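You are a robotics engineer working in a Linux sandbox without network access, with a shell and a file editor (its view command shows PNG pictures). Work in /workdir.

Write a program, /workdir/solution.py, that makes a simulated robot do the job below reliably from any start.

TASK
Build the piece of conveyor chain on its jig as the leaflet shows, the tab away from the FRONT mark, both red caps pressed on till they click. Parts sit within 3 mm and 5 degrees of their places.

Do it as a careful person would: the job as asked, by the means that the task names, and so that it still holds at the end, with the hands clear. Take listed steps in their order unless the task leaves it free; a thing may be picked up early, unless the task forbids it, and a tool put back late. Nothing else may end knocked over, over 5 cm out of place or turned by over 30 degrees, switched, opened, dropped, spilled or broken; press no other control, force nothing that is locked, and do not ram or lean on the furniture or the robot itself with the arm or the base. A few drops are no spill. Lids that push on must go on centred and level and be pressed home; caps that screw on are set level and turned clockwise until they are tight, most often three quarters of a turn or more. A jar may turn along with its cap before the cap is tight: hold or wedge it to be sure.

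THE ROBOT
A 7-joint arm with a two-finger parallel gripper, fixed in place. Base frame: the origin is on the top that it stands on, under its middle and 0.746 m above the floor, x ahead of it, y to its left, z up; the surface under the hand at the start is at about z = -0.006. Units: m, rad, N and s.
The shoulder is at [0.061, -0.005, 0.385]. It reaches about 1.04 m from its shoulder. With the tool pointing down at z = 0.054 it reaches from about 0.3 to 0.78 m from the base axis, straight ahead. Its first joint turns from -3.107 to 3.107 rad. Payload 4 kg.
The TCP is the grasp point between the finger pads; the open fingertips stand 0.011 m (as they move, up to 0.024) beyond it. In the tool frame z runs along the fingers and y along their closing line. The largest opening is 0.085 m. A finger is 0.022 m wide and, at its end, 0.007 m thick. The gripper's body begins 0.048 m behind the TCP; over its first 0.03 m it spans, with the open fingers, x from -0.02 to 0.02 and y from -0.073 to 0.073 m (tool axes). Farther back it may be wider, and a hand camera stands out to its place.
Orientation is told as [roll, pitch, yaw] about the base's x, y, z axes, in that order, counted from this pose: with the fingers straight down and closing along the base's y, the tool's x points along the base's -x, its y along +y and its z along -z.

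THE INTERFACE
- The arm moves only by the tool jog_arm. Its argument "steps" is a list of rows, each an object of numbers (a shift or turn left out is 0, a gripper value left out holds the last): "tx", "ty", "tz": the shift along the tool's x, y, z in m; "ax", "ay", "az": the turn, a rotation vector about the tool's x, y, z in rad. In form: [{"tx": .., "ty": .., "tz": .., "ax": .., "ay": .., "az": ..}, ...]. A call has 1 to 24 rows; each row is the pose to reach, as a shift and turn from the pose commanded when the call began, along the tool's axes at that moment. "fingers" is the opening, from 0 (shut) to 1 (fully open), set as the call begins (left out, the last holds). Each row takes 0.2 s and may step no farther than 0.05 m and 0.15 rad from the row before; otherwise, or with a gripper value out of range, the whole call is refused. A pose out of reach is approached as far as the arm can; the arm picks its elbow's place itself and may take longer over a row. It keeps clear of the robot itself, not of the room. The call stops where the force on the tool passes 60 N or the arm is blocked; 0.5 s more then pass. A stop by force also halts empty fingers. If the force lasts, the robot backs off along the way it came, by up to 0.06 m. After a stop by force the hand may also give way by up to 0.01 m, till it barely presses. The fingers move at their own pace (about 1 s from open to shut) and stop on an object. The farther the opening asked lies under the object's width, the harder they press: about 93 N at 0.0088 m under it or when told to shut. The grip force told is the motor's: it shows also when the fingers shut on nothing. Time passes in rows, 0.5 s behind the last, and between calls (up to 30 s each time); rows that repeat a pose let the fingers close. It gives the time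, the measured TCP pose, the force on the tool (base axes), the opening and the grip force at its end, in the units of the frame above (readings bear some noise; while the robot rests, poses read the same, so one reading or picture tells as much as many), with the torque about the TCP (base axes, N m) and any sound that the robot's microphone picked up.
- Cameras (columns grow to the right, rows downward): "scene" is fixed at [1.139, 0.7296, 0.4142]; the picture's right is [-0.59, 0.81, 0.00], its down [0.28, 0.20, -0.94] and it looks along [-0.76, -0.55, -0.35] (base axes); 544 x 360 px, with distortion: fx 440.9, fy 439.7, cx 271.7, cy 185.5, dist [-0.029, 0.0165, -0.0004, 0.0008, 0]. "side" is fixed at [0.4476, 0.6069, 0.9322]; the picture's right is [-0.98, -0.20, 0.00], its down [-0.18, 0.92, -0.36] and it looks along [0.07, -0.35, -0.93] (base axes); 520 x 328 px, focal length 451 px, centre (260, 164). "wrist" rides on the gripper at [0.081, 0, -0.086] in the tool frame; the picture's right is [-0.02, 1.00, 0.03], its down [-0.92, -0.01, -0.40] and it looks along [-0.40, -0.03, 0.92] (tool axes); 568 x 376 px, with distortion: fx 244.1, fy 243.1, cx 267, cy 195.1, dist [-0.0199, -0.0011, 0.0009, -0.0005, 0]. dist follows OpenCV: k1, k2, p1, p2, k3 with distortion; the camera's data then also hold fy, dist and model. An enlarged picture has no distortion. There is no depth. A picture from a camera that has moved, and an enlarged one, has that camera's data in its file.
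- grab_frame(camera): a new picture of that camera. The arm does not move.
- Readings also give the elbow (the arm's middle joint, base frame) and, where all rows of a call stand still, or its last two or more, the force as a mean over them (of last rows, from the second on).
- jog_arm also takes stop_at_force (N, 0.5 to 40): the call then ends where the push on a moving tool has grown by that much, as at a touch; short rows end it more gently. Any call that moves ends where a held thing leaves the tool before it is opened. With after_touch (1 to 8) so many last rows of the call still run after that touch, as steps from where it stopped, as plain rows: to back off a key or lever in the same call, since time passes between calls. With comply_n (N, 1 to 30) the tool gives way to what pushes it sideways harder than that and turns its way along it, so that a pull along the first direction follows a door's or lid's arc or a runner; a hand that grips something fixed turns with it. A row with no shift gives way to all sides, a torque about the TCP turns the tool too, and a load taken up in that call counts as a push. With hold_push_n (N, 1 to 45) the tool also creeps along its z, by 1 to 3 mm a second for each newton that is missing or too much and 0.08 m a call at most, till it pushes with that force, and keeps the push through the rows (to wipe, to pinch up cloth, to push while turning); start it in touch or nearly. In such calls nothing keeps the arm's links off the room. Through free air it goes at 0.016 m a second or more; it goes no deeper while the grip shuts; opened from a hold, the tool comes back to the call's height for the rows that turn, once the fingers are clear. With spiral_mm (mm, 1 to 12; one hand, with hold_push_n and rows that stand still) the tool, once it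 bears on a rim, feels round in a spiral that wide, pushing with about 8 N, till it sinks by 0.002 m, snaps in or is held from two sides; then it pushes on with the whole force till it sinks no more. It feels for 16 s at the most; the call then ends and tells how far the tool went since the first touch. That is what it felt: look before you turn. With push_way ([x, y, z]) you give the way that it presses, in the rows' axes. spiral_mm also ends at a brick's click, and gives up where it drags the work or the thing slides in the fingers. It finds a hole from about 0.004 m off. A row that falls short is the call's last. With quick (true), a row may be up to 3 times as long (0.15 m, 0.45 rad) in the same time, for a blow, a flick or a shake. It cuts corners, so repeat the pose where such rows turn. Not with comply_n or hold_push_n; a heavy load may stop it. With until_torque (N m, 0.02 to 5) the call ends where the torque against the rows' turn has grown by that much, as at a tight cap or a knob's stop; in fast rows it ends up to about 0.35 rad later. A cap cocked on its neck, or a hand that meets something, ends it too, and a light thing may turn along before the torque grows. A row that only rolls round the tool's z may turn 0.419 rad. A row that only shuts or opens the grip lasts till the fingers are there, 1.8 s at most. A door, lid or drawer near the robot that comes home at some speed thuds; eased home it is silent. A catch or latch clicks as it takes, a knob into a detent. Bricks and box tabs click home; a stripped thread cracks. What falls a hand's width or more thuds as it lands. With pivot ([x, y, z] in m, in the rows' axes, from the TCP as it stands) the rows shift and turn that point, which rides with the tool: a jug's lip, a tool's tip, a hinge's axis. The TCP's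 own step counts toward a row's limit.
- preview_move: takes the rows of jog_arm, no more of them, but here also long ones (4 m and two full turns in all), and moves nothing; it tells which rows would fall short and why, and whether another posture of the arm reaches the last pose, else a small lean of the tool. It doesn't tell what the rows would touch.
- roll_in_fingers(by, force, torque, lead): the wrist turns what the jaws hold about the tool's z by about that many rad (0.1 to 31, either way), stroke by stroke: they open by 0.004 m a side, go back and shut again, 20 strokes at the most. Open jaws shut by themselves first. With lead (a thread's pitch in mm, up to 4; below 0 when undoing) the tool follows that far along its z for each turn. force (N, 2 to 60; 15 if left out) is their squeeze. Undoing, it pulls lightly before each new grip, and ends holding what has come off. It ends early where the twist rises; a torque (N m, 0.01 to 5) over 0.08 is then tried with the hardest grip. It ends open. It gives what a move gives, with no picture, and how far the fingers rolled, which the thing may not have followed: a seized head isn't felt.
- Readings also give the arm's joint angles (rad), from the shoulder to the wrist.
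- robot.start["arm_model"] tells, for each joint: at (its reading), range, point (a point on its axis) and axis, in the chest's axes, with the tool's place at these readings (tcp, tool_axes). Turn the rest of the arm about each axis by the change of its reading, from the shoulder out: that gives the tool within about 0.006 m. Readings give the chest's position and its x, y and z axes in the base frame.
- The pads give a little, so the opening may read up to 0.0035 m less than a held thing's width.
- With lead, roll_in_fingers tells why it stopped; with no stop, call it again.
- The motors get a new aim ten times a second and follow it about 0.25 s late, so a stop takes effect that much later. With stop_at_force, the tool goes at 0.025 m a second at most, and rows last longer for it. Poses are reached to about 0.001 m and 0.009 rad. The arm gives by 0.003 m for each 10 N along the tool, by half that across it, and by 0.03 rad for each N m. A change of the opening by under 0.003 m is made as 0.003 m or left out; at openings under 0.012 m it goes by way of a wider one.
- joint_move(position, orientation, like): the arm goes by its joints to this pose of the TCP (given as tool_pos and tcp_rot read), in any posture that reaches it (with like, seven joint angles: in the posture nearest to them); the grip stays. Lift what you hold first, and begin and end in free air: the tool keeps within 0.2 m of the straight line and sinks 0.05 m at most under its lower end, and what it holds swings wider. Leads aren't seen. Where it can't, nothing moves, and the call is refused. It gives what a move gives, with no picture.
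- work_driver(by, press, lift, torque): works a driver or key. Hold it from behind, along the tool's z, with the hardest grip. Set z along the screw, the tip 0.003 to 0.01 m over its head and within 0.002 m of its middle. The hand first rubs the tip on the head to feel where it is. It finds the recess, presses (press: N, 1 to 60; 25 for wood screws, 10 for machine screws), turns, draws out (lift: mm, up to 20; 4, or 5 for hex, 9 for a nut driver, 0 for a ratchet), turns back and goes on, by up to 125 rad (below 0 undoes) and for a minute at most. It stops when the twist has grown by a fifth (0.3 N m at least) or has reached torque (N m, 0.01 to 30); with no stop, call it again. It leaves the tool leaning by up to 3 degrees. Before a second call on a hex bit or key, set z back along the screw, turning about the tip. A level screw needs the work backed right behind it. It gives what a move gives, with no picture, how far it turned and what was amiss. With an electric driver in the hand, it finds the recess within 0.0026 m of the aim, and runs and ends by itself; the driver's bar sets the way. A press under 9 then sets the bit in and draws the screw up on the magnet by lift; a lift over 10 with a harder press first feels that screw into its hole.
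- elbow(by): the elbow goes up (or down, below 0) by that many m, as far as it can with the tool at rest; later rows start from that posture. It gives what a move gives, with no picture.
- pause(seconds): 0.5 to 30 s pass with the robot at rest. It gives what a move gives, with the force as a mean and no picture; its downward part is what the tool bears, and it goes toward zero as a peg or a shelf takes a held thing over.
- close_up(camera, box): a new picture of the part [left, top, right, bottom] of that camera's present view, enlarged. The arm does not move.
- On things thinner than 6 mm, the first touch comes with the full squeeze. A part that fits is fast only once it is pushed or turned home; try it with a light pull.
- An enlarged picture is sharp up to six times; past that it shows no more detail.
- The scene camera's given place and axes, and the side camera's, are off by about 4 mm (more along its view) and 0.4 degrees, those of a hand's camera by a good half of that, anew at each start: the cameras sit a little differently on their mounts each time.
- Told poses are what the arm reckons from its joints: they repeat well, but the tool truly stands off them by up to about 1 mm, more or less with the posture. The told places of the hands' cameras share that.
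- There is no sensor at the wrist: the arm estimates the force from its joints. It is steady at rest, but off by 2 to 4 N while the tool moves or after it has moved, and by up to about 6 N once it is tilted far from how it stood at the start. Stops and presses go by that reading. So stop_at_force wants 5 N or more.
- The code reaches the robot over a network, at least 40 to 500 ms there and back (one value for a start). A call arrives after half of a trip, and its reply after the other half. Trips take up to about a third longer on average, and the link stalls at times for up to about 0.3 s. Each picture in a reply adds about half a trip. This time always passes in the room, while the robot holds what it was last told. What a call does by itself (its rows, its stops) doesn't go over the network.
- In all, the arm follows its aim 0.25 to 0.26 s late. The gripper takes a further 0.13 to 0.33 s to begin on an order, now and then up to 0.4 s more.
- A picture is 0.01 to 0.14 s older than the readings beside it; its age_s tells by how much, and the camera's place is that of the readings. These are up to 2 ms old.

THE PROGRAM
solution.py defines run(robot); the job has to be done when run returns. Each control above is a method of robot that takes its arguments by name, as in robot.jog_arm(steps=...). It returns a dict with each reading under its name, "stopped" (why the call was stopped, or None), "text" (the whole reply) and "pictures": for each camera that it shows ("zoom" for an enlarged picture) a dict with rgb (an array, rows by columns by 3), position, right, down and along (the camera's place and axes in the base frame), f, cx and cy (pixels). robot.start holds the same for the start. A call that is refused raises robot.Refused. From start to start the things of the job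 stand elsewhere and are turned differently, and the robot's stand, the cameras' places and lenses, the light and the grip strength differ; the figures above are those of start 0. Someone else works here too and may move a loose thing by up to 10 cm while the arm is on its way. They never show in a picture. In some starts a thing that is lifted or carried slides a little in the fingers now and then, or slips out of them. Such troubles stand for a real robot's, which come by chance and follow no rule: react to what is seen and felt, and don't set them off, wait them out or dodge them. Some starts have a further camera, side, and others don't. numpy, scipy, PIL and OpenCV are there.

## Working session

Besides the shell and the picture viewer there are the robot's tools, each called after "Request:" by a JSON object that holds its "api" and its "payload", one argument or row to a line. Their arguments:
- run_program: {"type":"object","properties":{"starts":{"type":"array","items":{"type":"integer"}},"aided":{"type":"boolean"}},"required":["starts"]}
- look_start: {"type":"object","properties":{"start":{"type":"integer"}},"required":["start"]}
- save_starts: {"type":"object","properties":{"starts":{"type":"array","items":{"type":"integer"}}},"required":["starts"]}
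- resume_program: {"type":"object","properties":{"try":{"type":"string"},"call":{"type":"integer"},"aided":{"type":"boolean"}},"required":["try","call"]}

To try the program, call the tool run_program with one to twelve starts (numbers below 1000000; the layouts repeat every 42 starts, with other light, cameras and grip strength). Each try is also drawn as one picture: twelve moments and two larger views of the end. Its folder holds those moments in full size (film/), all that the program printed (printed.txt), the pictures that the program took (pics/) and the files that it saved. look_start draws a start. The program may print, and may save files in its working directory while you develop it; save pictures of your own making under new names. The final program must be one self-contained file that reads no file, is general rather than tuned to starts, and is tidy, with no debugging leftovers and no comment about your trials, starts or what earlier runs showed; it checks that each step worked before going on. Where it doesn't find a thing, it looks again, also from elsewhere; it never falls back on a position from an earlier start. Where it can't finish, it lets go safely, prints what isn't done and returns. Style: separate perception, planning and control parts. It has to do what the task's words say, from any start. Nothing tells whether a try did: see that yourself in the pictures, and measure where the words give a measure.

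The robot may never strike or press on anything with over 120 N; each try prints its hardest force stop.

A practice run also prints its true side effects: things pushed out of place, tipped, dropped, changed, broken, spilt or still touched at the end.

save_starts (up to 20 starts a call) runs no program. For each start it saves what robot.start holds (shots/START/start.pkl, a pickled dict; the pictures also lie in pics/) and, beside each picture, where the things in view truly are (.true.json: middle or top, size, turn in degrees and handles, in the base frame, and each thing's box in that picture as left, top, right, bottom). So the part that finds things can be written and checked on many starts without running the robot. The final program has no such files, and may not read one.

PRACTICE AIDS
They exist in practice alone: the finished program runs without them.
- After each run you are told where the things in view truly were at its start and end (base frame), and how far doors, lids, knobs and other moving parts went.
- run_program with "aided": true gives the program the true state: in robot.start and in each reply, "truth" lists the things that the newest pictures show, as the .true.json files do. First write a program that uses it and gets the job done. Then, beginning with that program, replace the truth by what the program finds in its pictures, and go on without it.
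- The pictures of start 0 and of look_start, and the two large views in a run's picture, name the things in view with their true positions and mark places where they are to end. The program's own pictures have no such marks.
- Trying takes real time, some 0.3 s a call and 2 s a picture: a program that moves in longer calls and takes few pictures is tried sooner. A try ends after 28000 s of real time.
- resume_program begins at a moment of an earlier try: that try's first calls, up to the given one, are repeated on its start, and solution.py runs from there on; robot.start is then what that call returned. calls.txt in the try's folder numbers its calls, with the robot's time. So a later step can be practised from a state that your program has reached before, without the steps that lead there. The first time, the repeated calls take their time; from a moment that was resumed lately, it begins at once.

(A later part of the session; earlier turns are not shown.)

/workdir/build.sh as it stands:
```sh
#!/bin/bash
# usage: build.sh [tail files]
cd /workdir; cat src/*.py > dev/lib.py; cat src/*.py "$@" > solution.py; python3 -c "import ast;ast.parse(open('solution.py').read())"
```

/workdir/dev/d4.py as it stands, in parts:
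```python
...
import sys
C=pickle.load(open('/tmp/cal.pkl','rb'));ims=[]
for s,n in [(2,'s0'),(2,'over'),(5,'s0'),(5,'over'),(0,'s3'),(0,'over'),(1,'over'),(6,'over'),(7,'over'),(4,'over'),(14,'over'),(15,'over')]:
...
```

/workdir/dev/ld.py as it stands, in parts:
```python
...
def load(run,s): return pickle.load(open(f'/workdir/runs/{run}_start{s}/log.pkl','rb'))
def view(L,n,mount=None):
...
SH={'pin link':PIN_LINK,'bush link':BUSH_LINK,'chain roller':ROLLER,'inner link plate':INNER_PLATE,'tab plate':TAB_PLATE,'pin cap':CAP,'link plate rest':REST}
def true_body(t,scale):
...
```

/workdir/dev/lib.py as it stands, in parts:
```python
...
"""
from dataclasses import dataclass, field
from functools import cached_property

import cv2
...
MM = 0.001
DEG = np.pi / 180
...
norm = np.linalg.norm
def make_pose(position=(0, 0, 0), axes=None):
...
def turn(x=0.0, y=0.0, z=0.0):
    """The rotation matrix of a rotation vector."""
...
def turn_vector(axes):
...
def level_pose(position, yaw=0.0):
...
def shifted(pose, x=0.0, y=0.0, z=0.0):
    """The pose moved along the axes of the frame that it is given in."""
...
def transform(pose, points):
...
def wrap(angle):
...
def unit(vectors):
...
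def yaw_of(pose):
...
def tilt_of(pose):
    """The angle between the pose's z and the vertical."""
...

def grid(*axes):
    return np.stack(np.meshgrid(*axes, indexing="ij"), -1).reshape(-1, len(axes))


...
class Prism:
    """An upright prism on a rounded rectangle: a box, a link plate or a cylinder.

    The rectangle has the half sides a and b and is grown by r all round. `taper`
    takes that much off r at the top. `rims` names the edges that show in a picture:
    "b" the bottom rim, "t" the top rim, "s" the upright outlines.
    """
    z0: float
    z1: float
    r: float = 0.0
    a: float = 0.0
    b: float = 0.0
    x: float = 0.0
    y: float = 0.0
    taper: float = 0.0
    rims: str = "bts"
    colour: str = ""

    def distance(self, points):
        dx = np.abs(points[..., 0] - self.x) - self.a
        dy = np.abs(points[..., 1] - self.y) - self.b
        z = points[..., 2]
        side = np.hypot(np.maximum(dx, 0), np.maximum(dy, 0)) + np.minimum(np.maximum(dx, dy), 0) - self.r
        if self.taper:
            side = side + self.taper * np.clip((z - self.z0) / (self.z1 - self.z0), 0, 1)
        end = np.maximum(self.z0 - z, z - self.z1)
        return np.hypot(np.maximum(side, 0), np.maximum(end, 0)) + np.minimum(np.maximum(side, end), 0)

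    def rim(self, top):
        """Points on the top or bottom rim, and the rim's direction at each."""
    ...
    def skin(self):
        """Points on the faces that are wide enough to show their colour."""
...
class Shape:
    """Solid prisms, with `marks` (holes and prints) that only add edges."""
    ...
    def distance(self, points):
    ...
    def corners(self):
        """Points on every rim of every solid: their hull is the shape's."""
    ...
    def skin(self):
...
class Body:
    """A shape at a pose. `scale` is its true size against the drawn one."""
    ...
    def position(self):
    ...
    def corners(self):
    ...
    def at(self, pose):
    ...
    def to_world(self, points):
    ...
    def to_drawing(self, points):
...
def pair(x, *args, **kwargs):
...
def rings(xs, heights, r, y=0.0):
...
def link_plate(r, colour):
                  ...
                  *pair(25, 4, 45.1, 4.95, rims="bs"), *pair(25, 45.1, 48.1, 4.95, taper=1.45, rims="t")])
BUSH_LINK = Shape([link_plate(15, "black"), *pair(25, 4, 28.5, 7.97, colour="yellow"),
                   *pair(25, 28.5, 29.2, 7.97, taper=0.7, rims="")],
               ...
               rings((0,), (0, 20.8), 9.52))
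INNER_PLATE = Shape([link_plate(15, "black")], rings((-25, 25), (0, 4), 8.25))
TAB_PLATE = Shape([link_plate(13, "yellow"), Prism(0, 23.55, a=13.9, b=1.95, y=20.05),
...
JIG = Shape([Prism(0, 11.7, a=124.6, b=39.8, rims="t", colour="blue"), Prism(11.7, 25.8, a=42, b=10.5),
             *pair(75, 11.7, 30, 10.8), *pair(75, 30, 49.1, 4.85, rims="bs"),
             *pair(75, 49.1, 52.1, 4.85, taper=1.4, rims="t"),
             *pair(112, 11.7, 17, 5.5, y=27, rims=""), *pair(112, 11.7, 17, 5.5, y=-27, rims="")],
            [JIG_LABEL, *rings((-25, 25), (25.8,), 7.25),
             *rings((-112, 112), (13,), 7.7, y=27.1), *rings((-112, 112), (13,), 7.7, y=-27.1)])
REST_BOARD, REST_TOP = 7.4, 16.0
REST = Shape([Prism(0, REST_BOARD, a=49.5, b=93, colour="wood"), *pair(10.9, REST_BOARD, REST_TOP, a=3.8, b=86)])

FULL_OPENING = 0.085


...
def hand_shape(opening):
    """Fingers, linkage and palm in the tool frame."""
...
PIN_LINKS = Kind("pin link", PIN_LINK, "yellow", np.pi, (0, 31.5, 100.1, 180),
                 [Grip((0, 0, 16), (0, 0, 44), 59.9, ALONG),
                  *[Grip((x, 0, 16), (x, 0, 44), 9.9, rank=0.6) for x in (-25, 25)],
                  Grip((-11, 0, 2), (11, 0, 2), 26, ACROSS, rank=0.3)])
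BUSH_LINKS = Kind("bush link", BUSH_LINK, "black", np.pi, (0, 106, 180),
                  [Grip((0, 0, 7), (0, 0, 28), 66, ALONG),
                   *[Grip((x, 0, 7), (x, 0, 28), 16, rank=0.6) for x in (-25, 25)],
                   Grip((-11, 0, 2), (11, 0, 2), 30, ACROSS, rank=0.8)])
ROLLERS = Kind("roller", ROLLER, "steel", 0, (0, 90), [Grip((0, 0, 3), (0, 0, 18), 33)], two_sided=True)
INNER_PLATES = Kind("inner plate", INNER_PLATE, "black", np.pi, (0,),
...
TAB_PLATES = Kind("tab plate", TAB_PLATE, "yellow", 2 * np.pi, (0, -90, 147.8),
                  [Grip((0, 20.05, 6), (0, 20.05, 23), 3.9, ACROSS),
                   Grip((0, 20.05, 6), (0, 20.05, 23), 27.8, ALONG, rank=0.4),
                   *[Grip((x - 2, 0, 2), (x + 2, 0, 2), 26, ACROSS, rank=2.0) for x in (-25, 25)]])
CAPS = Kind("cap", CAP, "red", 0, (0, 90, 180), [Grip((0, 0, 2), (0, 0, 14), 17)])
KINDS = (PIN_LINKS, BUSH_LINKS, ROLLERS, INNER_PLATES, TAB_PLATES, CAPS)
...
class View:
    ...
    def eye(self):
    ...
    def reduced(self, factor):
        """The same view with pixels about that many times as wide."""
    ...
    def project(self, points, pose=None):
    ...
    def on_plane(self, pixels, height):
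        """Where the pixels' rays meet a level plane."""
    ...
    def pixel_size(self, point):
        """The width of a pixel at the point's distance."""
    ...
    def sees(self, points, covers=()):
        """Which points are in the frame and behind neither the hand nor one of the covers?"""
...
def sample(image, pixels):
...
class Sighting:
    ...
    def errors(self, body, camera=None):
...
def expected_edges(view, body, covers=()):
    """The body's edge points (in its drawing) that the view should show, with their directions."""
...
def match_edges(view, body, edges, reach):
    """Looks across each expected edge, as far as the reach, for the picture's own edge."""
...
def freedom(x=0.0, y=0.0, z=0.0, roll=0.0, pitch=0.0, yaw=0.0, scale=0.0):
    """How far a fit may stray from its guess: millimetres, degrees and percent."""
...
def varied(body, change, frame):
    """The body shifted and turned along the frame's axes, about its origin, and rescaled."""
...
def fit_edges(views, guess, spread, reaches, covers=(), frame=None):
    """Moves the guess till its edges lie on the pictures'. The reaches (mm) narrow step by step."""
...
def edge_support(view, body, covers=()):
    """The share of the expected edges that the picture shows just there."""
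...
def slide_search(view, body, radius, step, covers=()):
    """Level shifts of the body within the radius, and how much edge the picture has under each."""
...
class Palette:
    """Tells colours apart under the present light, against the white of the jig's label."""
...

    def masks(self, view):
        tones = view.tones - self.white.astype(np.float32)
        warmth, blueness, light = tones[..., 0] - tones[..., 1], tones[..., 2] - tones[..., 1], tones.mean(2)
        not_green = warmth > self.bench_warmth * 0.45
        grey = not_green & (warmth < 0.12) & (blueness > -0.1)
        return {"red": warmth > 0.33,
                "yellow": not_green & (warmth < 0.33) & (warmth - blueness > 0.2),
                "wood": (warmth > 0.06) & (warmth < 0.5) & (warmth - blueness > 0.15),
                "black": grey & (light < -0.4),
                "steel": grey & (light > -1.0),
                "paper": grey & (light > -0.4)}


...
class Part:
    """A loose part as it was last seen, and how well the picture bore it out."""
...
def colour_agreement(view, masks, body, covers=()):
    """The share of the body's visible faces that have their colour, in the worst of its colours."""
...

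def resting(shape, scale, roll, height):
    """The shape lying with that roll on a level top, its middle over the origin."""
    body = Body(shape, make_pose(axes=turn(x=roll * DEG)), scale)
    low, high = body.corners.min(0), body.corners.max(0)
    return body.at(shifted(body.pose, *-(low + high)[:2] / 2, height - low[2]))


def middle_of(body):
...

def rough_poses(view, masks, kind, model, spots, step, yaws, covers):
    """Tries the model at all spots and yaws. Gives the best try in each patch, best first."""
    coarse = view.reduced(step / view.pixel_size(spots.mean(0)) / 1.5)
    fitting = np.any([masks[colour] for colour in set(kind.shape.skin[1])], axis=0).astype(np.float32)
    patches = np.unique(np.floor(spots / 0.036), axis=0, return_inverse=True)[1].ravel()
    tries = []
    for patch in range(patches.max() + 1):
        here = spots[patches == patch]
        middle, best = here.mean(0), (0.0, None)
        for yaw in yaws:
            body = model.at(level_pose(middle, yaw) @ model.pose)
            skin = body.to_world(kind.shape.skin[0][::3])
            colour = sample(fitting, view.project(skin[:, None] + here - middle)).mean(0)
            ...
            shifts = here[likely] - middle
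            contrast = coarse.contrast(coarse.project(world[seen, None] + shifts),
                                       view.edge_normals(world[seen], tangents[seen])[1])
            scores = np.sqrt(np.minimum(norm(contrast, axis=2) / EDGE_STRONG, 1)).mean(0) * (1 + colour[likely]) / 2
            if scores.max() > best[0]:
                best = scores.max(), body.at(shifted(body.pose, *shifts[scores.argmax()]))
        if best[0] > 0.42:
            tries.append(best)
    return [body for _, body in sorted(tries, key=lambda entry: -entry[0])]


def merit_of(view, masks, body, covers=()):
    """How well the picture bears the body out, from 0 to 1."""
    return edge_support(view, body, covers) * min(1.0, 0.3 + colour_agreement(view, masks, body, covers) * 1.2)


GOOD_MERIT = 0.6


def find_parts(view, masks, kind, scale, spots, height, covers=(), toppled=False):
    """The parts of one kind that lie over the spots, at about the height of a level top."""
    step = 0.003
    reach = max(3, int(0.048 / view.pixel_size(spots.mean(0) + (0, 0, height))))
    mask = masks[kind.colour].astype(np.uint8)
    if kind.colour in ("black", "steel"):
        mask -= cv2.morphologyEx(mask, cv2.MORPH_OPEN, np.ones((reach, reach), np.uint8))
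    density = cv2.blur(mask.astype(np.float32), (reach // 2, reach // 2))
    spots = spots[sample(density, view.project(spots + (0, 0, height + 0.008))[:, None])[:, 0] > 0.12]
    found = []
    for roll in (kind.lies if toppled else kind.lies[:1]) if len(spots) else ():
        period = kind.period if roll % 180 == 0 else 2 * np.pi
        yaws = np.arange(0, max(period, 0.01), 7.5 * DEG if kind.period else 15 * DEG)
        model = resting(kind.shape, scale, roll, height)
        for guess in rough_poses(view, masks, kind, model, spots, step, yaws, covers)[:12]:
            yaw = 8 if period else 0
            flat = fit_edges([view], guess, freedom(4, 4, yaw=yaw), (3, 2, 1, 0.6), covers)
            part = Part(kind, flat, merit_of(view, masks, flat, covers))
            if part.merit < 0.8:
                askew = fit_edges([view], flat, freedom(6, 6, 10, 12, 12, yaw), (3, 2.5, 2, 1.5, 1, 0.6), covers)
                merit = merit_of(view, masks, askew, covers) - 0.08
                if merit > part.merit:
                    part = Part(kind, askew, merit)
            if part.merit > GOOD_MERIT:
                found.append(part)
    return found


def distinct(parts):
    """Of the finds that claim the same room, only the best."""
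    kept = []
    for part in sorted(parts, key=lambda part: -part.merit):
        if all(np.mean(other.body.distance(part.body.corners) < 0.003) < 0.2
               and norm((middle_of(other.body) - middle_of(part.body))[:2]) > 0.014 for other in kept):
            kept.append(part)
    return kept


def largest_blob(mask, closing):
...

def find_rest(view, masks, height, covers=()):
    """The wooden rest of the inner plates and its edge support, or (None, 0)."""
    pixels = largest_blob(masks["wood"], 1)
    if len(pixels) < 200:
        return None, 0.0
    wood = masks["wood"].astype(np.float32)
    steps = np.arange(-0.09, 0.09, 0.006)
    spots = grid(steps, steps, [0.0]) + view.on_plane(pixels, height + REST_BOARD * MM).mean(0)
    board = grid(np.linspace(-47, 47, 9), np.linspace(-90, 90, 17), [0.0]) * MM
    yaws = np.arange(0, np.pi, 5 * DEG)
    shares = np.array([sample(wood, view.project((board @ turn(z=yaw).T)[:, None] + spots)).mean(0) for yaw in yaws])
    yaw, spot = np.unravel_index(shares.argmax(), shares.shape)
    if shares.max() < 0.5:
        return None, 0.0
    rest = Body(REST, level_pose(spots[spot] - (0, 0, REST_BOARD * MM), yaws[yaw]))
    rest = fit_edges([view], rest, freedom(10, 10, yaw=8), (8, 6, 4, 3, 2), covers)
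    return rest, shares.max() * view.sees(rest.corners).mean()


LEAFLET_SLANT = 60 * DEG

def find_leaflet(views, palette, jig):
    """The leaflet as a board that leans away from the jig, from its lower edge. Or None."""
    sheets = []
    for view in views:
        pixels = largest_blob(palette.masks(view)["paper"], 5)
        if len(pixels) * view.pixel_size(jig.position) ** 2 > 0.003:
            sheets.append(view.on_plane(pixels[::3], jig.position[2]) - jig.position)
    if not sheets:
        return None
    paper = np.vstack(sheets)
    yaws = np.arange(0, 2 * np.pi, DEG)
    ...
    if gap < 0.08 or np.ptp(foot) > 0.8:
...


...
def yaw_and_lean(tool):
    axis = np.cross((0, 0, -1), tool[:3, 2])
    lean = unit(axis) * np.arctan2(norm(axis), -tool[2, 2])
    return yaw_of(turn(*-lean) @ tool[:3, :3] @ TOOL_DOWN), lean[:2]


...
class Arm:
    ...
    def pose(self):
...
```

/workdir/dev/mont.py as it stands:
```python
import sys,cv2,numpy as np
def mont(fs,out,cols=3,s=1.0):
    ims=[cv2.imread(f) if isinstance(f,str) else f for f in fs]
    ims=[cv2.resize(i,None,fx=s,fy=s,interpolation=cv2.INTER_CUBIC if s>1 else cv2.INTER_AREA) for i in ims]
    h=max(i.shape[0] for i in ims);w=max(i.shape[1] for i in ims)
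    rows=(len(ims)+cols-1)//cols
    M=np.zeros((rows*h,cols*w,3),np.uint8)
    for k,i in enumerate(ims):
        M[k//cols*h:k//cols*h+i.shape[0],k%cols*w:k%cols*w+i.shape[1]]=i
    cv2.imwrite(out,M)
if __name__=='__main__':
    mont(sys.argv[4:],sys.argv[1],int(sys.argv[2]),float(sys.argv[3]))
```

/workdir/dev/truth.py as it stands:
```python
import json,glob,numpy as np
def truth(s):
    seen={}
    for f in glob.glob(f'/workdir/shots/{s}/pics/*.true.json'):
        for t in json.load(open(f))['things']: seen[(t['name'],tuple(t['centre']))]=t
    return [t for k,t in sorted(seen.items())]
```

```bash
cd /workdir && python3 - <<'E'
import re
def sub(f,a,b):
    s=open(f).read();assert a in s,(f,a);open(f,'w').write(s.replace(a,b))
sub('src/10_geom.py','from dataclasses import dataclass, field\nfrom functools import cached_property\n','from dataclasses import dataclass, field, replace\nfrom functools import cached_property, lru_cache\nfrom itertools import product\n')
sub('src/10_geom.py','''def grid(*axes):''','''def turn_between(start, end):
    """The rotation vector of the shortest turn from one direction to another."""
    axis = np.cross(start, end)
    return unit(axis) * np.arctan2(norm(axis), np.dot(start, end))


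def angle_between(pose, other):
    return norm(turn_vector(pose[:3, :3].T @ other[:3, :3]))


def grid(*axes):''')
sub('src/20_shapes.py','''FULL_OPENING = 0.085
''','''# The robot's own pedestal, plate, column and pole.
STAND = Body(Shape([Prism(-20, 68, 105), Prism(68, 102, a=107, b=174, x=15, y=43),
                    Prism(102, 450, 50, x=60), Prism(102, 600, 30, x=-60, y=165)]), np.eye(4))

FULL_OPENING = 0.085
''')
open('src/20_shapes.py','a').write('''

@lru_cache(maxsize=None)
def hand_envelope(opening, margin, closed=None):
    """The room that hand, camera and wrist take, with a margin to the sides, and as the fingers close."""
    solids = hand_shape(opening).solids + [Prism(-112, -72, a=18, b=14, x=83), Prism(-150, -85, 38),
                                           Prism(-195, -112, a=28, b=46, x=62),
                                           *[Prism(z - 70, z, 50) for z in (-150, -220, -290)]]
    grown = [replace(solid, r=solid.r + margin / MM) for solid in solids]
    return Shape(grown + (hand_shape(closed).solids[1:] if closed else []))
''')
sub('src/25_kinds.py','(0, 0, 16), (0, 0, 44)','(0, 0, 22), (0, 0, 44)')
sub('src/25_kinds.py','(x, 0, 16), (x, 0, 44)','(x, 0, 22), (x, 0, 44)')
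sub('src/25_kinds.py','(0, 0, 7), (0, 0, 28)','(0, 0, 11), (0, 0, 28)')
sub('src/25_kinds.py','(x, 0, 7), (x, 0, 28)','(x, 0, 11), (x, 0, 28)')
sub('src/25_kinds.py','(0, 0, 3), (0, 0, 18)','(0, 0, 7), (0, 0, 20)')
sub('src/25_kinds.py','20.05, 6)','20.05, 10)')
sub('src/25_kinds.py','(0, 0, 2), (0, 0, 14)','(0, 0, 6.5), (0, 0, 14)')
sub('src/50_reach.py','''    axis = np.cross((0, 0, -1), tool[:3, 2])
    lean = unit(axis) * np.arctan2(norm(axis), -tool[2, 2])
''','''    lean = turn_between((0, 0, -1), tool[:3, 2])
''')
s=open('src/40_parts.py').read()
a=s.index('def merit_of');b=s.index('def distinct')
s=s[:a]+'''def merit_of(view, masks, body, covers=()):
    """How well the picture bears the body out, from 0 to 1."""
    return edge_support(view, body, covers) * min(1.0, 0.3 + colour_agreement(view, masks, body, covers) * 1.2)


GOOD_MERIT = 0.6


def fit_part(view, masks, kind, guess, covers, earlier=()):
    """The part near the guess: lying as guessed or, if that fits much better, propped up on something."""
    yaw = 8 if kind.period or tilt_of(guess.pose) > 0.1 else 0
    flat = fit_edges([view], guess, freedom(4, 4, 0.6, yaw=yaw), (3, 2, 1, 0.6), covers)
    part = Part(kind, flat, merit_of(view, masks, flat, covers))
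    if part.merit > 0.88:
        return part
    askew = fit_edges([*earlier, view], flat, freedom(6, 6, 10, 12, 12, yaw), (4, 3, 2.5, 2, 1.5), covers)
    askew = fit_edges([view], askew, freedom(2, 2, 2, 4, 4, yaw), (1, 0.6), covers)
    return max(part, Part(kind, askew, merit_of(view, masks, askew, covers) - 0.08), key=lambda p: p.merit)


def coloured_spots(view, mask, spots, small_only):
    """The spots with some of the mask's colour about them, leaving out wide areas of it if asked."""
    width = int(np.clip(0.048 / view.pixel_size(spots.mean(0)), 4, 120))
    mask = mask.astype(np.uint8)
    if small_only:
        mask -= cv2.morphologyEx(mask, cv2.MORPH_OPEN, np.ones((width, width), np.uint8))
    density = cv2.blur(mask.astype(np.float32), (width // 2, width // 2))
    columns, rows = np.clip(view.project(spots + (0, 0, 0.008)), 0, view.size - 1).astype(int).T
    return spots[density[rows, columns] > 0.12]


SEARCH_STEP = 0.003


def find_parts(view, masks, kind, scale, spots, covers, rolls):
    """The parts of one kind that rest on any of the spots, with any of the rolls."""
    found = []
    for roll in rolls if len(spots) else ():
        period = kind.period if roll % 180 == 0 else 2 * np.pi
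        yaws = np.arange(0, max(period, 0.01), 7.5 * DEG if kind.period else 15 * DEG)
        guesses = rough_poses(view, masks, kind, resting(kind.shape, scale, roll), spots, yaws, covers)
        found += [fit_part(view, masks, kind, guess, covers) for guess in guesses[:10]]
    return [part for part in found if part.merit > GOOD_MERIT and view.sees(part.body.corners, covers).mean() > 0.5]


'''+s[b:]
s=s.replace('def resting(shape, scale, roll, height):','def resting(shape, scale, roll):').replace('height - low[2]','-low[2]')
s=s.replace('spots, step, yaws, covers):','spots, yaws, covers):').replace('view.reduced(step / view.pixel_size(spots','view.reduced(SEARCH_STEP / view.pixel_size(spots')
s=s.replace('np.floor(spots / 0.036)','np.floor(spots[:, :2] / 0.036)')
s=s.replace('''    return [body for _, body in sorted(tries, key=lambda entry: -entry[0])]
''','''    bodies = [body for _, body in sorted(tries, key=lambda entry: -entry[0])]
    return [body for k, body in enumerate(bodies)
            if all(norm(body.position - better.position) > 0.008 for better in bodies[:k])]
''')
a=s.index('def find_rest');b=s.index('LEAFLET_SLANT =')
s=s[:a]+'''def find_rest(view, masks, height, known=None):
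    """The wooden rest of the inner plates. Where the picture shows too little of it, the known one."""
    pixels = largest_blob(masks["wood"], 1)
    if not len(pixels):
        return known
    middle = view.on_plane(pixels, height + REST_BOARD * MM).mean(0)
    if len(pixels) * view.pixel_size(middle) ** 2 < 0.005:
        return known
    steps = np.arange(-0.09, 0.09, 0.006)
    spots = grid(steps, steps, [0.0]) + middle
    board = grid(np.linspace(-47, 47, 9), np.linspace(-90, 90, 17), [0.0]) * MM
    yaws, wood = np.arange(0, np.pi, 5 * DEG), masks["wood"].astype(np.float32)
    shares = np.array([sample(wood, view.project((board @ turn(z=yaw).T)[:, None] + spots)).mean(0) for yaw in yaws])
    if shares.max() < 0.5:
        return known
    yaw, spot = np.unravel_index(shares.argmax(), shares.shape)
    guess = Body(REST, level_pose(spots[spot] - (0, 0, REST_BOARD * MM), yaws[yaw]))
    rest = fit_edges([view], guess, freedom(10, 10, yaw=8), (8, 6, 4, 3, 2, 1))
    agrees = known is not None and np.median(known.distance(rest.corners[view.sees(rest.corners)])) < 0.003
    return known if agrees and view.sees(rest.corners).mean() < 0.7 else rest


'''+s[b:]
s=s.replace('''        pixels = largest_blob(palette.masks(view)["paper"], 5)
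''','''        paper = palette.masks(view)["paper"].copy()
        paper[paper] = view.sees(view.on_plane(np.argwhere(paper)[:, ::-1], jig.position[2]), [jig, STAND])
        pixels = largest_blob(paper, 5)
''')
s=s.replace('''    def masks(self, view):''','''    @lru_cache(maxsize=8)
    def masks(self, view):''')
open('src/40_parts.py','w').write(s)
E
cat > src/45_scene.py <<'E'


class Scene:
    """What is known of the bench: the jig with what is built on it, and everything loose."""

    def __init__(self, jig, palette):
        self.jig, self.palette = jig, palette
        self.floor = jig.position[2]
        self.rest = self.leaflet = None
        self.loose = []
        self.built = []

    def seated(self, seat):
        """The seat's part as it should sit."""
        return Body(seat.kind.shape, make_pose(self.jig.to_world((seat.x, 0, seat.z)), self.jig.pose[:3, :3]),
                    self.jig.scale)

    def assembly(self, without=None):
        return [self.jig] + [self.seated(seat) for seat in self.built if seat is not without]

    def bodies(self, without=None):
        fixtures = [body for body in (STAND, self.rest, self.leaflet) if body is not None]
        return self.assembly(without) + fixtures + [part.body for part in self.loose if part is not without]

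    def covers(self, point, without=None):
        """What stands near enough to the point to hide it."""
        return [body for body in self.bodies(without)
                if body is not self.rest and body is not self.leaflet and body.distance(point) < 0.07]

    def spots(self, centre, half_x, half_y):
        """Where parts can rest in a patch that lies square with the jig: on the bench, and on jig or rest."""
        offsets = grid(np.arange(-half_x, half_x, SEARCH_STEP), np.arange(-half_y, half_y, SEARCH_STEP), [0.0])
        points = offsets @ self.jig.pose[:3, :3].T + (*centre[:2], self.floor)
        taken = self.jig.distance(points + (0, 0, 0.003)) < 0
        raised = [points[taken] + (0, 0, JIG.solids[0].z1 * MM * self.jig.scale)]
        if self.rest is not None:
            on_rest = self.rest.distance(points + (0, 0, 0.003)) < 0
            on_rails = on_rest & (np.abs(self.rest.to_drawing(points)[:, 0]) < 20)
            raised += [points[on_rails] + (0, 0, REST_TOP * MM), points[on_rest & ~on_rails] + (0, 0, REST_BOARD * MM)]
            taken |= on_rest
        return points[~taken], np.vstack(raised)

    def update(self, view, centre, half_x, half_y, fallen=None):
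        """Takes in what the picture shows of a patch. Parts of the kind `fallen` may lie any way up."""
        masks, covers = self.palette.masks(view), self.assembly() + [STAND]
        self.rest = find_rest(view, masks, self.floor, self.rest)
        screens = [body for body in (STAND, self.leaflet) if body is not None]
        low, raised = (spots[view.sees(spots, screens)] for spots in self.spots(centre, half_x, half_y))
        found = []
        for part in self.loose:
            if view.sees(part.body.corners, covers).mean() > 0.9:
                part = fit_part(view, masks, part.kind, part.body, covers)
            found += [part] * (part.merit > GOOD_MERIT - 0.1)
        for sure in [part.body for part in found if part.merit > GOOD_MERIT + 0.1]:
            low, raised = (spots[sure.distance(spots + (0, 0, 0.003)) > 0.006] for spots in (low, raised))
        for kind in KINDS:
            grey, mask = kind.colour in ("black", "steel"), masks[kind.colour]
            spots = np.vstack([coloured_spots(view, mask, low, grey),
                               coloured_spots(view, mask, raised, grey and kind is not fallen)])
            rolls = kind.lies if kind is fallen else kind.lies[:1]
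            found += find_parts(view, masks, kind, self.jig.scale, spots, covers, rolls)
        self.loose = distinct([part for part in found if self.has_room(part.body)])

    def has_room(self, body):
        """Could a loose part be there, neither sunk in the bench nor in the assembly?"""
        points = np.vstack([body.corners, body.to_world(body.shape.skin[0])])
        inside = np.min([other.distance(points) for other in self.assembly()], axis=0)
        return points[:, 2].min() > self.floor - 0.012 and np.mean(inside < -0.003) < 0.1 and not any(
            norm(middle_of(other) - middle_of(body)) < 0.012 for other in self.assembly() if other.shape is body.shape)

    def refit_part(self, view, part, earlier):
        """Measures a loose part again in a closer picture."""
        covers = self.covers(part.body.position, part)
        shifts, scores = slide_search(view, part.body, 0.006, 0.0015, covers)
        guess = part.body.at(shifted(part.body.pose, *shifts[(scores - 8 * norm(shifts, axis=1)).argmax()]))
        return fit_part(view, self.palette.masks(view), part.kind, guess, covers, earlier)

    def refit_jig(self, view, also_hiding=()):
        """Measures the jig again, so that it shares the arm's error in its present posture."""
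        covers = self.assembly()[1:] + list(also_hiding)
        jig = fit_edges([view], self.jig.at(shifted(self.jig.pose, z=self.floor - self.jig.position[2])),
                        freedom(1.5, 1.5, 0.3, yaw=0.2), (2, 1.2, 0.7), covers)
        if edge_support(view, jig, covers) > 0.4:
            self.jig = jig

    def fit_held(self, view, kind, guess, slack):
        """The part between the pads. It can slide along them and swing about their closing line."""
        masks, tool = self.palette.masks(view), view.hand.pose
        pads = tool @ make_pose((0, 0, 0.012))
        fits = []
        for x, z, swing in product(*[(0, -size, size) if slack else (0,) for size in (4 * MM, 4 * MM, 12 * DEG)]):
            start = varied(guess, np.array([x, 0, z, 0, swing, 0, 0]), pads)
            spread = freedom(3, 0.7, 3, 0.5, 8, 3) if slack else freedom(1, 0.7, 0.6, 0.5, 1.5, 2)
            body = fit_edges([view], start, spread, (3, 2, 1.2, 0.7, 0.4)[0 if slack else 1:], frame=pads)
            fits.append(Part(kind, body, merit_of(view, masks, body)))
        return max(fits, key=lambda part: part.merit)

    def fit_seated(self, view, seat):
        """The part at its seat as the picture shows it."""
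        covers, masks, fits = self.assembly(without=seat), self.palette.masks(view), []
        for height in (0, 0.003):
            guess = self.seated(seat)
            body = fit_edges([view], guess.at(shifted(guess.pose, z=height)),
                             freedom(0.4, 0.4, 2, 2, 2, 1), (2, 1.2, 0.7, 0.4), covers)
            fits.append(Part(seat.kind, body, merit_of(view, masks, body, covers) - 20 * height))
        return max(fits, key=lambda part: part.merit)

    def sits_well(self, part, seat):
        offset = norm(part.body.position - self.seated(seat).position)
        return part.merit > 0.45 and offset < 0.002 and tilt_of(part.body.pose) < 4 * DEG
E
python3 - <<'E'
def sub(f,a,b):
    s=open(f).read();assert a in s,(f,a);open(f,'w').write(s.replace(a,b))
sub('/workdir/src/40_parts.py','''    width = int(np.clip(0.048''','''    if not len(spots):
        return spots
    width = int(np.clip(0.048''')
sub('/workdir/src/45_scene.py','found += [part] * (part.merit > GOOD_MERIT - 0.1)','if part.merit > GOOD_MERIT - 0.1:\n                found.append(part)')
E
cat > dev/t5.py <<'E'
from ld import *
import lib,sys
C=pickle.load(open('/tmp/cal.pkl','rb'))
for s in map(int,sys.argv[1:]):
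    run,m,jp,sc=C[s]
    L=load(run,s);jig=Body(JIG,jp,sc);V=[view(L,'s%d'%i,m) for i in range(4)];t0=time.time()
    pal=Palette([view(L,'j%d'%i,m) for i in range(4)],jig)
    S=Scene(jig,pal);S.leaflet=leaf=find_leaflet(V,pal,jig)
    for v,x in zip(V,(-.33,-.11,.11,.33)): S.update(v,transform(jp,(x,0,0)),.17,.27)
    T=[(t['name'],true_body(t,sc)) for t in truth(s) if t['name'] in SH];F=S.loose;out=[];used=set()
    for n,b in T:
        if b.shape is REST: continue
        c=[(norm(middle_of(f.body)-middle_of(b)),f) for f in F if f.body.shape is b.shape]
        e,f=min(c,key=lambda x:x[0],default=(9,None))
        if e<.01: used.add(f);out.append('%s %.1f/%.2f'%(n[:5],e/MM,f.merit)+('t%d'%(tilt_of(f.body.pose)/DEG) if tilt_of(f.body.pose)>.01 else ''))
        else: out.append('MISS '+n)
    print(s,'%.0fs'%(time.time()-t0),*out,'| FALSE',[(f.kind.name,round(float(f.merit),2),jig.to_drawing(f.body.position).round().tolist()) for f in F if f not in used])
    if leaf: print('     leaf',jig.to_drawing(leaf.position).round(),round(leaf.shape.solids[0].a*2),round(wrap(yaw_of(leaf.pose)-yaw_of(jp))/DEG),end=' ')
    print('rest',S.rest and (S.rest.position.round(3),round(yaw_of(S.rest.pose)/DEG)))
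    pickle.dump(dict(jig=jig,pal=pal,leaf=leaf,rest=S.rest and S.rest.pose,loose=[(KINDS.index(p.kind),p.body.pose,p.merit) for p in F]),open(f'/tmp/scene{s}.pkl','wb'))
E
./build.sh; cd dev; export OMP_NUM_THREADS=1; (python3 t5.py 0 1 2 4 5 > /tmp/o1 2>&1 &  python3 t5.py 6 7 14 15 > /tmp/o2 2>&1; wait); cat /tmp/o1 /tmp/o2
```

```text
0 36s MISS bush link MISS bush link chain 1.2/0.80 chain 1.7/0.78 chain 1.9/0.78 chain 1.5/0.80 inner 1.5/0.98 inner 0.9/0.91 pin c 1.8/0.81 pin c 2.4/0.88 pin l 1.0/0.97 tab p 0.9/0.94 | FALSE [('inner plate', 0.74, [-263.0, -70.0, 0.0]), ('inner plate', 0.72, [-154.0, -38.0, -0.0])]
     leaf [ 56. 176.   0.] 437 7 rest (array([ 0.234,  0.315, -0.006]), 160)
1 34s MISS bush link MISS bush link chain 1.0/0.74 chain 1.6/0.71 chain 1.5/0.72 chain 1.0/0.69 inner 0.9/0.93 inner 1.4/0.93 pin c 1.3/0.84 pin c 0.8/0.88 pin l 1.4/0.90 tab p 1.7/0.85 | FALSE [('inner plate', 0.77, [-134.0, 108.0, 0.0]), ('inner plate', 0.73, [-225.0, 113.0, 0.0])]
     leaf [ 21. 175.   0.] 479 -4 rest (array([ 0.415,  0.204, -0.   ]), 116)
2 34s bush  0.3/0.72 MISS bush link chain 0.8/0.76 chain 0.5/0.82 chain 1.0/0.81 chain 1.0/0.78 inner 0.9/0.98 inner 0.5/0.98 pin c 0.3/0.85 pin c 1.2/0.76 pin l 0.9/0.83 tab p 2.3/0.90t0 | FALSE [('inner plate', 0.67, [39.0, 69.0, 2.0])]
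     leaf [ 50. 208.   0.] 457 -7 rest (array([ 0.639,  0.403, -0.002]), 68)
4 29s MISS bush link bush  1.5/0.70 chain 3.9/0.66t10 chain 1.5/0.62 chain 1.8/0.71 chain 1.7/0.69 inner 1.2/0.93 inner 2.2/0.85 pin c 4.1/0.74t4 pin c 5.5/0.77t5 pin l 0.8/0.90 tab p 2.1/0.77t8 | FALSE [('inner plate', 0.79, [-214.0, -92.0, -4.0])]
     leaf [ 50. 216.   0.] 459 -8 rest (array([ 0.688,  0.289, -0.002]), 32)
5 25s MISS bush link MISS bush link chain 0.8/0.81 chain 1.1/0.80 chain 1.5/0.83 chain 0.9/0.82 inner 2.0/0.88t2 inner 1.5/0.93 pin c 1.2/0.85 pin c 1.1/0.86 pin l 0.8/0.96 tab p 0.9/0.85 | FALSE [('inner plate', 0.83, [-57.0, 85.0, 0.0]), ('inner plate', 0.73, [-256.0, 97.0, -1.0])]
     leaf [ 74. 209.   0.] 451 -8 rest (array([ 0.327,  0.772, -0.003]), 90)
6 29s MISS bush link MISS bush link chain 2.0/0.81 chain 1.4/0.74 chain 2.1/0.79 chain 2.0/0.77 inner 1.6/1.00 inner 1.7/0.92 pin c 1.3/0.80 pin c 1.9/0.82 pin l 0.9/0.86 tab p 3.2/0.99t8 | FALSE [('inner plate', 0.78, [-260.0, -165.0, -0.0]), ('inner plate', 0.77, [-215.0, 129.0, 0.0]), ('inner plate', 0.65, [187.0, 4.0, 7.0])]
     leaf [ 84. 196.   0.] 456 -4 rest (array([ 0.703,  0.232, -0.004]), 38)
7 27s bush  0.6/0.73 bush  1.5/0.76t1 chain 1.5/0.72t12 chain 3.5/0.71t10 chain 1.2/0.74 chain 7.4/0.72t4 inner 0.9/1.00 inner 0.8/0.98 pin c 0.3/0.94 pin c 0.4/0.84 pin l 0.4/0.90 tab p 0.9/0.91 | FALSE []
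     leaf [-41. 174.   0.] 435 4 rest (array([ 0.252,  0.763, -0.008]), 96)
14 31s MISS bush link MISS bush link chain 0.3/0.69 chain 0.6/0.76 chain 0.9/0.72 chain 0.9/0.73 inner 0.5/0.99 inner 1.0/0.90 pin c 0.9/0.76 pin c 0.3/0.81 pin l 1.2/0.85 tab p 6.0/0.78t13 | FALSE [('inner plate', 0.81, [-273.0, -185.0, -0.0]), ('inner plate', 0.72, [-9.0, -79.0, 0.0])]
     leaf [ 55. 175.   0.] 444 2 rest (array([ 0.783,  0.263, -0.005]), 44)
15 31s MISS bush link MISS bush link chain 0.5/0.75 chain 0.7/0.77 chain 0.5/0.76 chain 0.8/0.74 inner 0.5/1.00 inner 0.4/1.00 pin c 1.0/0.87 pin c 1.0/0.76 pin l 0.7/0.87 tab p 3.3/0.83t17 | FALSE [('inner plate', 0.84, [-220.0, -106.0, 0.0]), ('inner plate', 0.81, [-125.0, -193.0, 0.0])]
     leaf [-51. 212.   0.] 413 -4 rest (array([ 0.346,  0.681, -0.001]), 106)
```

```bash
cd /workdir && cat >> dev/ld.py <<'E'
def crop(v,b,covers=(),size=330):
    e=expected_edges(v,b,covers);m=match_edges(v,b,e,.4*MM);ok=np.abs(m.errors(b))<max(1,.25*MM/v.pixel_size(b.position))
    u=v.project(b.corners);c=(u.min(0)+u.max(0))/2;h=np.ptp(u,axis=0).max()*.6;k=size/2/h
    im=cv2.warpAffine(v.rgb[:,:,::-1],np.array([[k,0,size/2-k*c[0]],[0,k,size/2-k*c[1]]]),(size,size),flags=cv2.INTER_CUBIC)
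    for P,col in ((e[0],(0,0,255)),(m.points[ok],(255,255,0))):
        for p in v.project(b.to_world(P)): cv2.circle(im,tuple(int(a) for a in np.round(((p-c)*k+size/2)*8)),8,col,-1,cv2.LINE_AA,3)
    return im
E
cd dev; cat > d6.py <<'E'
from ld import *
import lib;lib.GOOD_MERIT=.3
C=pickle.load(open('/tmp/cal.pkl','rb'));ims=[]
for s in (0,4,7,14):
    run,m,jp,sc=C[s]
    L=load(run,s);jig=Body(JIG,jp,sc);V=[view(L,'s%d'%i,m) for i in range(4)]
    T=truth(s)
    for t in T[:3]+[t for t in T if t['name']=='pin cap'][:1]:
        b=true_body(t,sc);b.pose[2,3]=jp[2,3];v=min(V,key=lambda v:norm(v.project(b.position)-v.size/2))
        b=fit_edges([v],b,freedom(4,4,yaw=5),(3,2,1,.6));ims.append(crop(v,b))
mont(ims,'/workdir/pics/a.png',4,1)
E
python3 d6.py
```

```text
(no output)
```

View /workdir/pics/a.png

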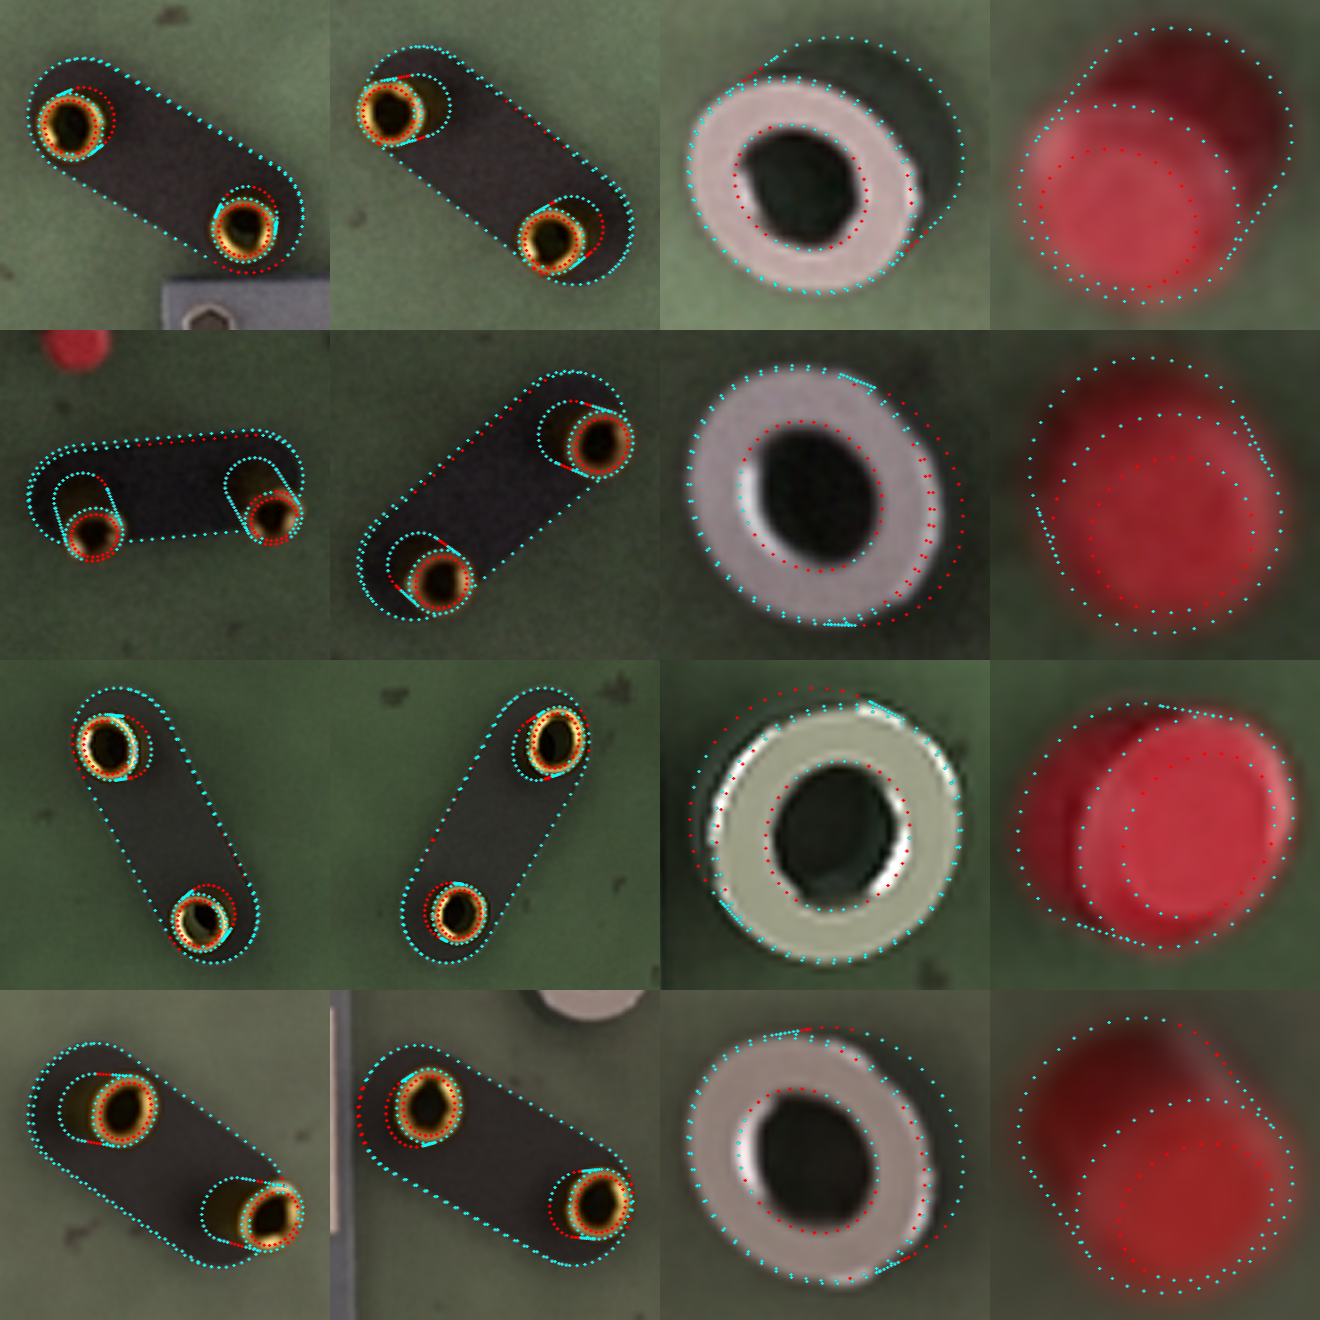

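```bash
cd /workdir && cat > dev/ed.py <<'E'
import glob
def sub(f,a,b):
    f=glob.glob(f'/workdir/src/{f}*')[0] if '/' not in f else f
    s=open(f).read();assert a in s,(f,a);open(f,'w').write(s.replace(a,b))
def between(f,a,b,new):
    f=glob.glob(f'/workdir/src/{f}*')[0] if '/' not in f else f
    s=open(f).read();i=s.index(a);j=s.index(b,i+1) if b else len(s);open(f,'w').write(s[:i]+new+s[j:])
E
cd dev; python3 - <<'E'
from ed import *
sub('10','''    takes that much off r at the top. `rims` names the edges that show in a picture:
    "b" the bottom rim, "t" the top rim, "s" the upright outlines.''','''    takes that much off r at the top, and `sink` is the radius of a countersink in
    each end. `rims` names the edges that show in a picture: "b" the bottom rim,
    "t" the top rim, "s" the upright outlines.''')
sub('10','''    taper: float = 0.0
''','''    taper: float = 0.0
    sink: float = 0.0
''')
sub('10','''        end = np.maximum(self.z0 - z, z - self.z1)
''','''        end = np.maximum(self.z0 - z, z - self.z1)
        if self.sink:
            end = end + 1.3 * (np.hypot(dx, dy) < self.sink)
''')
between('20','BUSH_LINK =','INNER_PLATE =','''BUSH_LINK = Shape([link_plate(15, "black"), *pair(25, 4, 28.5, 7.97, sink=6.4, colour="yellow"),
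                   *pair(25, 28.5, 29.2, 7.97, taper=0.7, sink=6.4, rims="")],
                  rings((-25, 25), (0, 28), 5.2))
ROLLER = Shape([Prism(0, 20.3, 16.47, sink=9.5),
                Prism(20.3, 20.8, 16.47, taper=0.5, sink=9.5, rims="t", colour="steel")],
               rings((0,), (1.3, 19.5), 8.2))
''')
between('45','        found = []\n        for part in self.loose','        for kind in KINDS','''        found = []
        for part in self.loose:
            if view.sees(part.body.corners, covers).mean() > 0.9:
                part = fit_part(view, masks, part.kind, part.body, covers)
                part.merit -= ASKEW_PENALTY
            if part.merit > GOOD_MERIT - ASKEW_PENALTY:
                found.append(part)
''')
sub('40','GOOD_MERIT = 0.6\n','GOOD_MERIT, ASKEW_PENALTY = 0.6, 0.1\n')
sub('40','covers) - 0.08)','covers) - ASKEW_PENALTY)')
sub('40','''    """Of the finds that claim the same room, only the best."""
    kept = []
    for part in sorted(parts, key=lambda part: -part.merit):''','''    """Of the finds that claim the same room, only the best. A bush link also passes for a bare plate."""
    kept = []
    for part in sorted(parts, key=lambda part: -part.merit - 0.15 * (part.kind is BUSH_LINKS)):''')
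E
../build.sh; export OMP_NUM_THREADS=1; (python3 t5.py 0 1 2 4 5 > /tmp/o1 2>&1 &  python3 t5.py 6 7 14 15 > /tmp/o2 2>&1; wait); cat /tmp/o1 /tmp/o2 | grep -v leaf
```

```text
0 38s bush  1.5/0.89 bush  1.8/0.91 chain 1.3/0.92 chain 1.7/0.93 chain 2.1/0.92 chain 1.4/0.92 inner 1.5/0.98 inner 0.9/0.91 pin c 1.8/0.81 pin c 2.4/0.87 pin l 1.0/0.97 tab p 0.9/0.94 | FALSE []
1 36s bush  0.8/0.87 bush  1.4/0.92 chain 1.0/0.94 chain 1.6/0.91 chain 1.5/0.92 chain 0.9/0.88 inner 0.8/0.93 inner 1.4/0.93 pin c 1.3/0.84 pin c 0.8/0.88 pin l 1.4/0.90 tab p 1.7/0.85 | FALSE []
2 37s bush  0.5/0.81 bush  0.8/0.86 chain 0.7/0.77 chain 0.6/0.93 chain 1.3/0.93 chain 1.1/0.92 inner 0.9/0.98 inner 0.5/0.98 pin c 0.3/0.85 pin c 1.2/0.76 pin l 0.9/0.83 tab p 0.7/0.97 | FALSE []
4 30s bush  1.9/0.77 bush  1.5/0.84 chain 1.3/0.79 chain 1.4/0.77 chain 1.9/0.88 chain 1.7/0.91 inner 1.3/0.93 inner 2.2/0.84 pin c 0.9/0.77 pin c 1.1/0.82 pin l 0.8/0.90 tab p 2.1/0.75t8 | FALSE []
5 26s bush  1.2/0.83 bush  0.4/0.88 chain 0.8/0.94 chain 1.1/0.91 chain 1.6/0.94 chain 0.5/0.93 inner 1.6/0.96 inner 1.5/0.93 pin c 1.2/0.85 pin c 1.1/0.86 pin l 0.8/0.96 tab p 0.9/0.85 | FALSE []
6 31s bush  0.4/0.89 bush  2.7/0.87 chain 2.1/0.92 chain 1.5/0.89 chain 2.2/0.94 chain 2.1/0.91 inner 1.6/1.00 inner 0.8/0.94 pin c 1.2/0.80 pin c 1.9/0.82 pin l 0.9/0.86 tab p 1.0/0.89t8 | FALSE []
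7 30s bush  0.7/0.93 bush  0.7/0.85 chain 1.7/0.88t11 chain 0.9/0.90 chain 1.5/0.83 chain 6.6/0.80t4 inner 0.9/1.00 inner 0.8/0.98 pin c 0.3/0.84 pin c 0.4/0.83 pin l 0.4/0.90 tab p 0.9/0.91 | FALSE []
14 34s bush  0.6/0.77 bush  0.7/0.79 chain 0.4/0.88 chain 0.8/0.91 chain 0.9/0.87 chain 0.7/0.84 inner 0.4/0.99 inner 1.0/0.89 pin c 1.0/0.76 pin c 0.3/0.81 pin l 1.2/0.84 tab p 6.4/0.77t13 | FALSE []
15 33s bush  0.3/0.88 bush  0.6/0.89 chain 0.3/0.88 chain 1.0/0.92 chain 0.7/0.89 chain 0.6/0.85 inner 0.5/1.00 inner 0.4/1.00 pin c 1.0/0.88 pin c 1.0/0.76 pin l 0.7/0.87 tab p 3.3/0.81t17 | FALSE []
```

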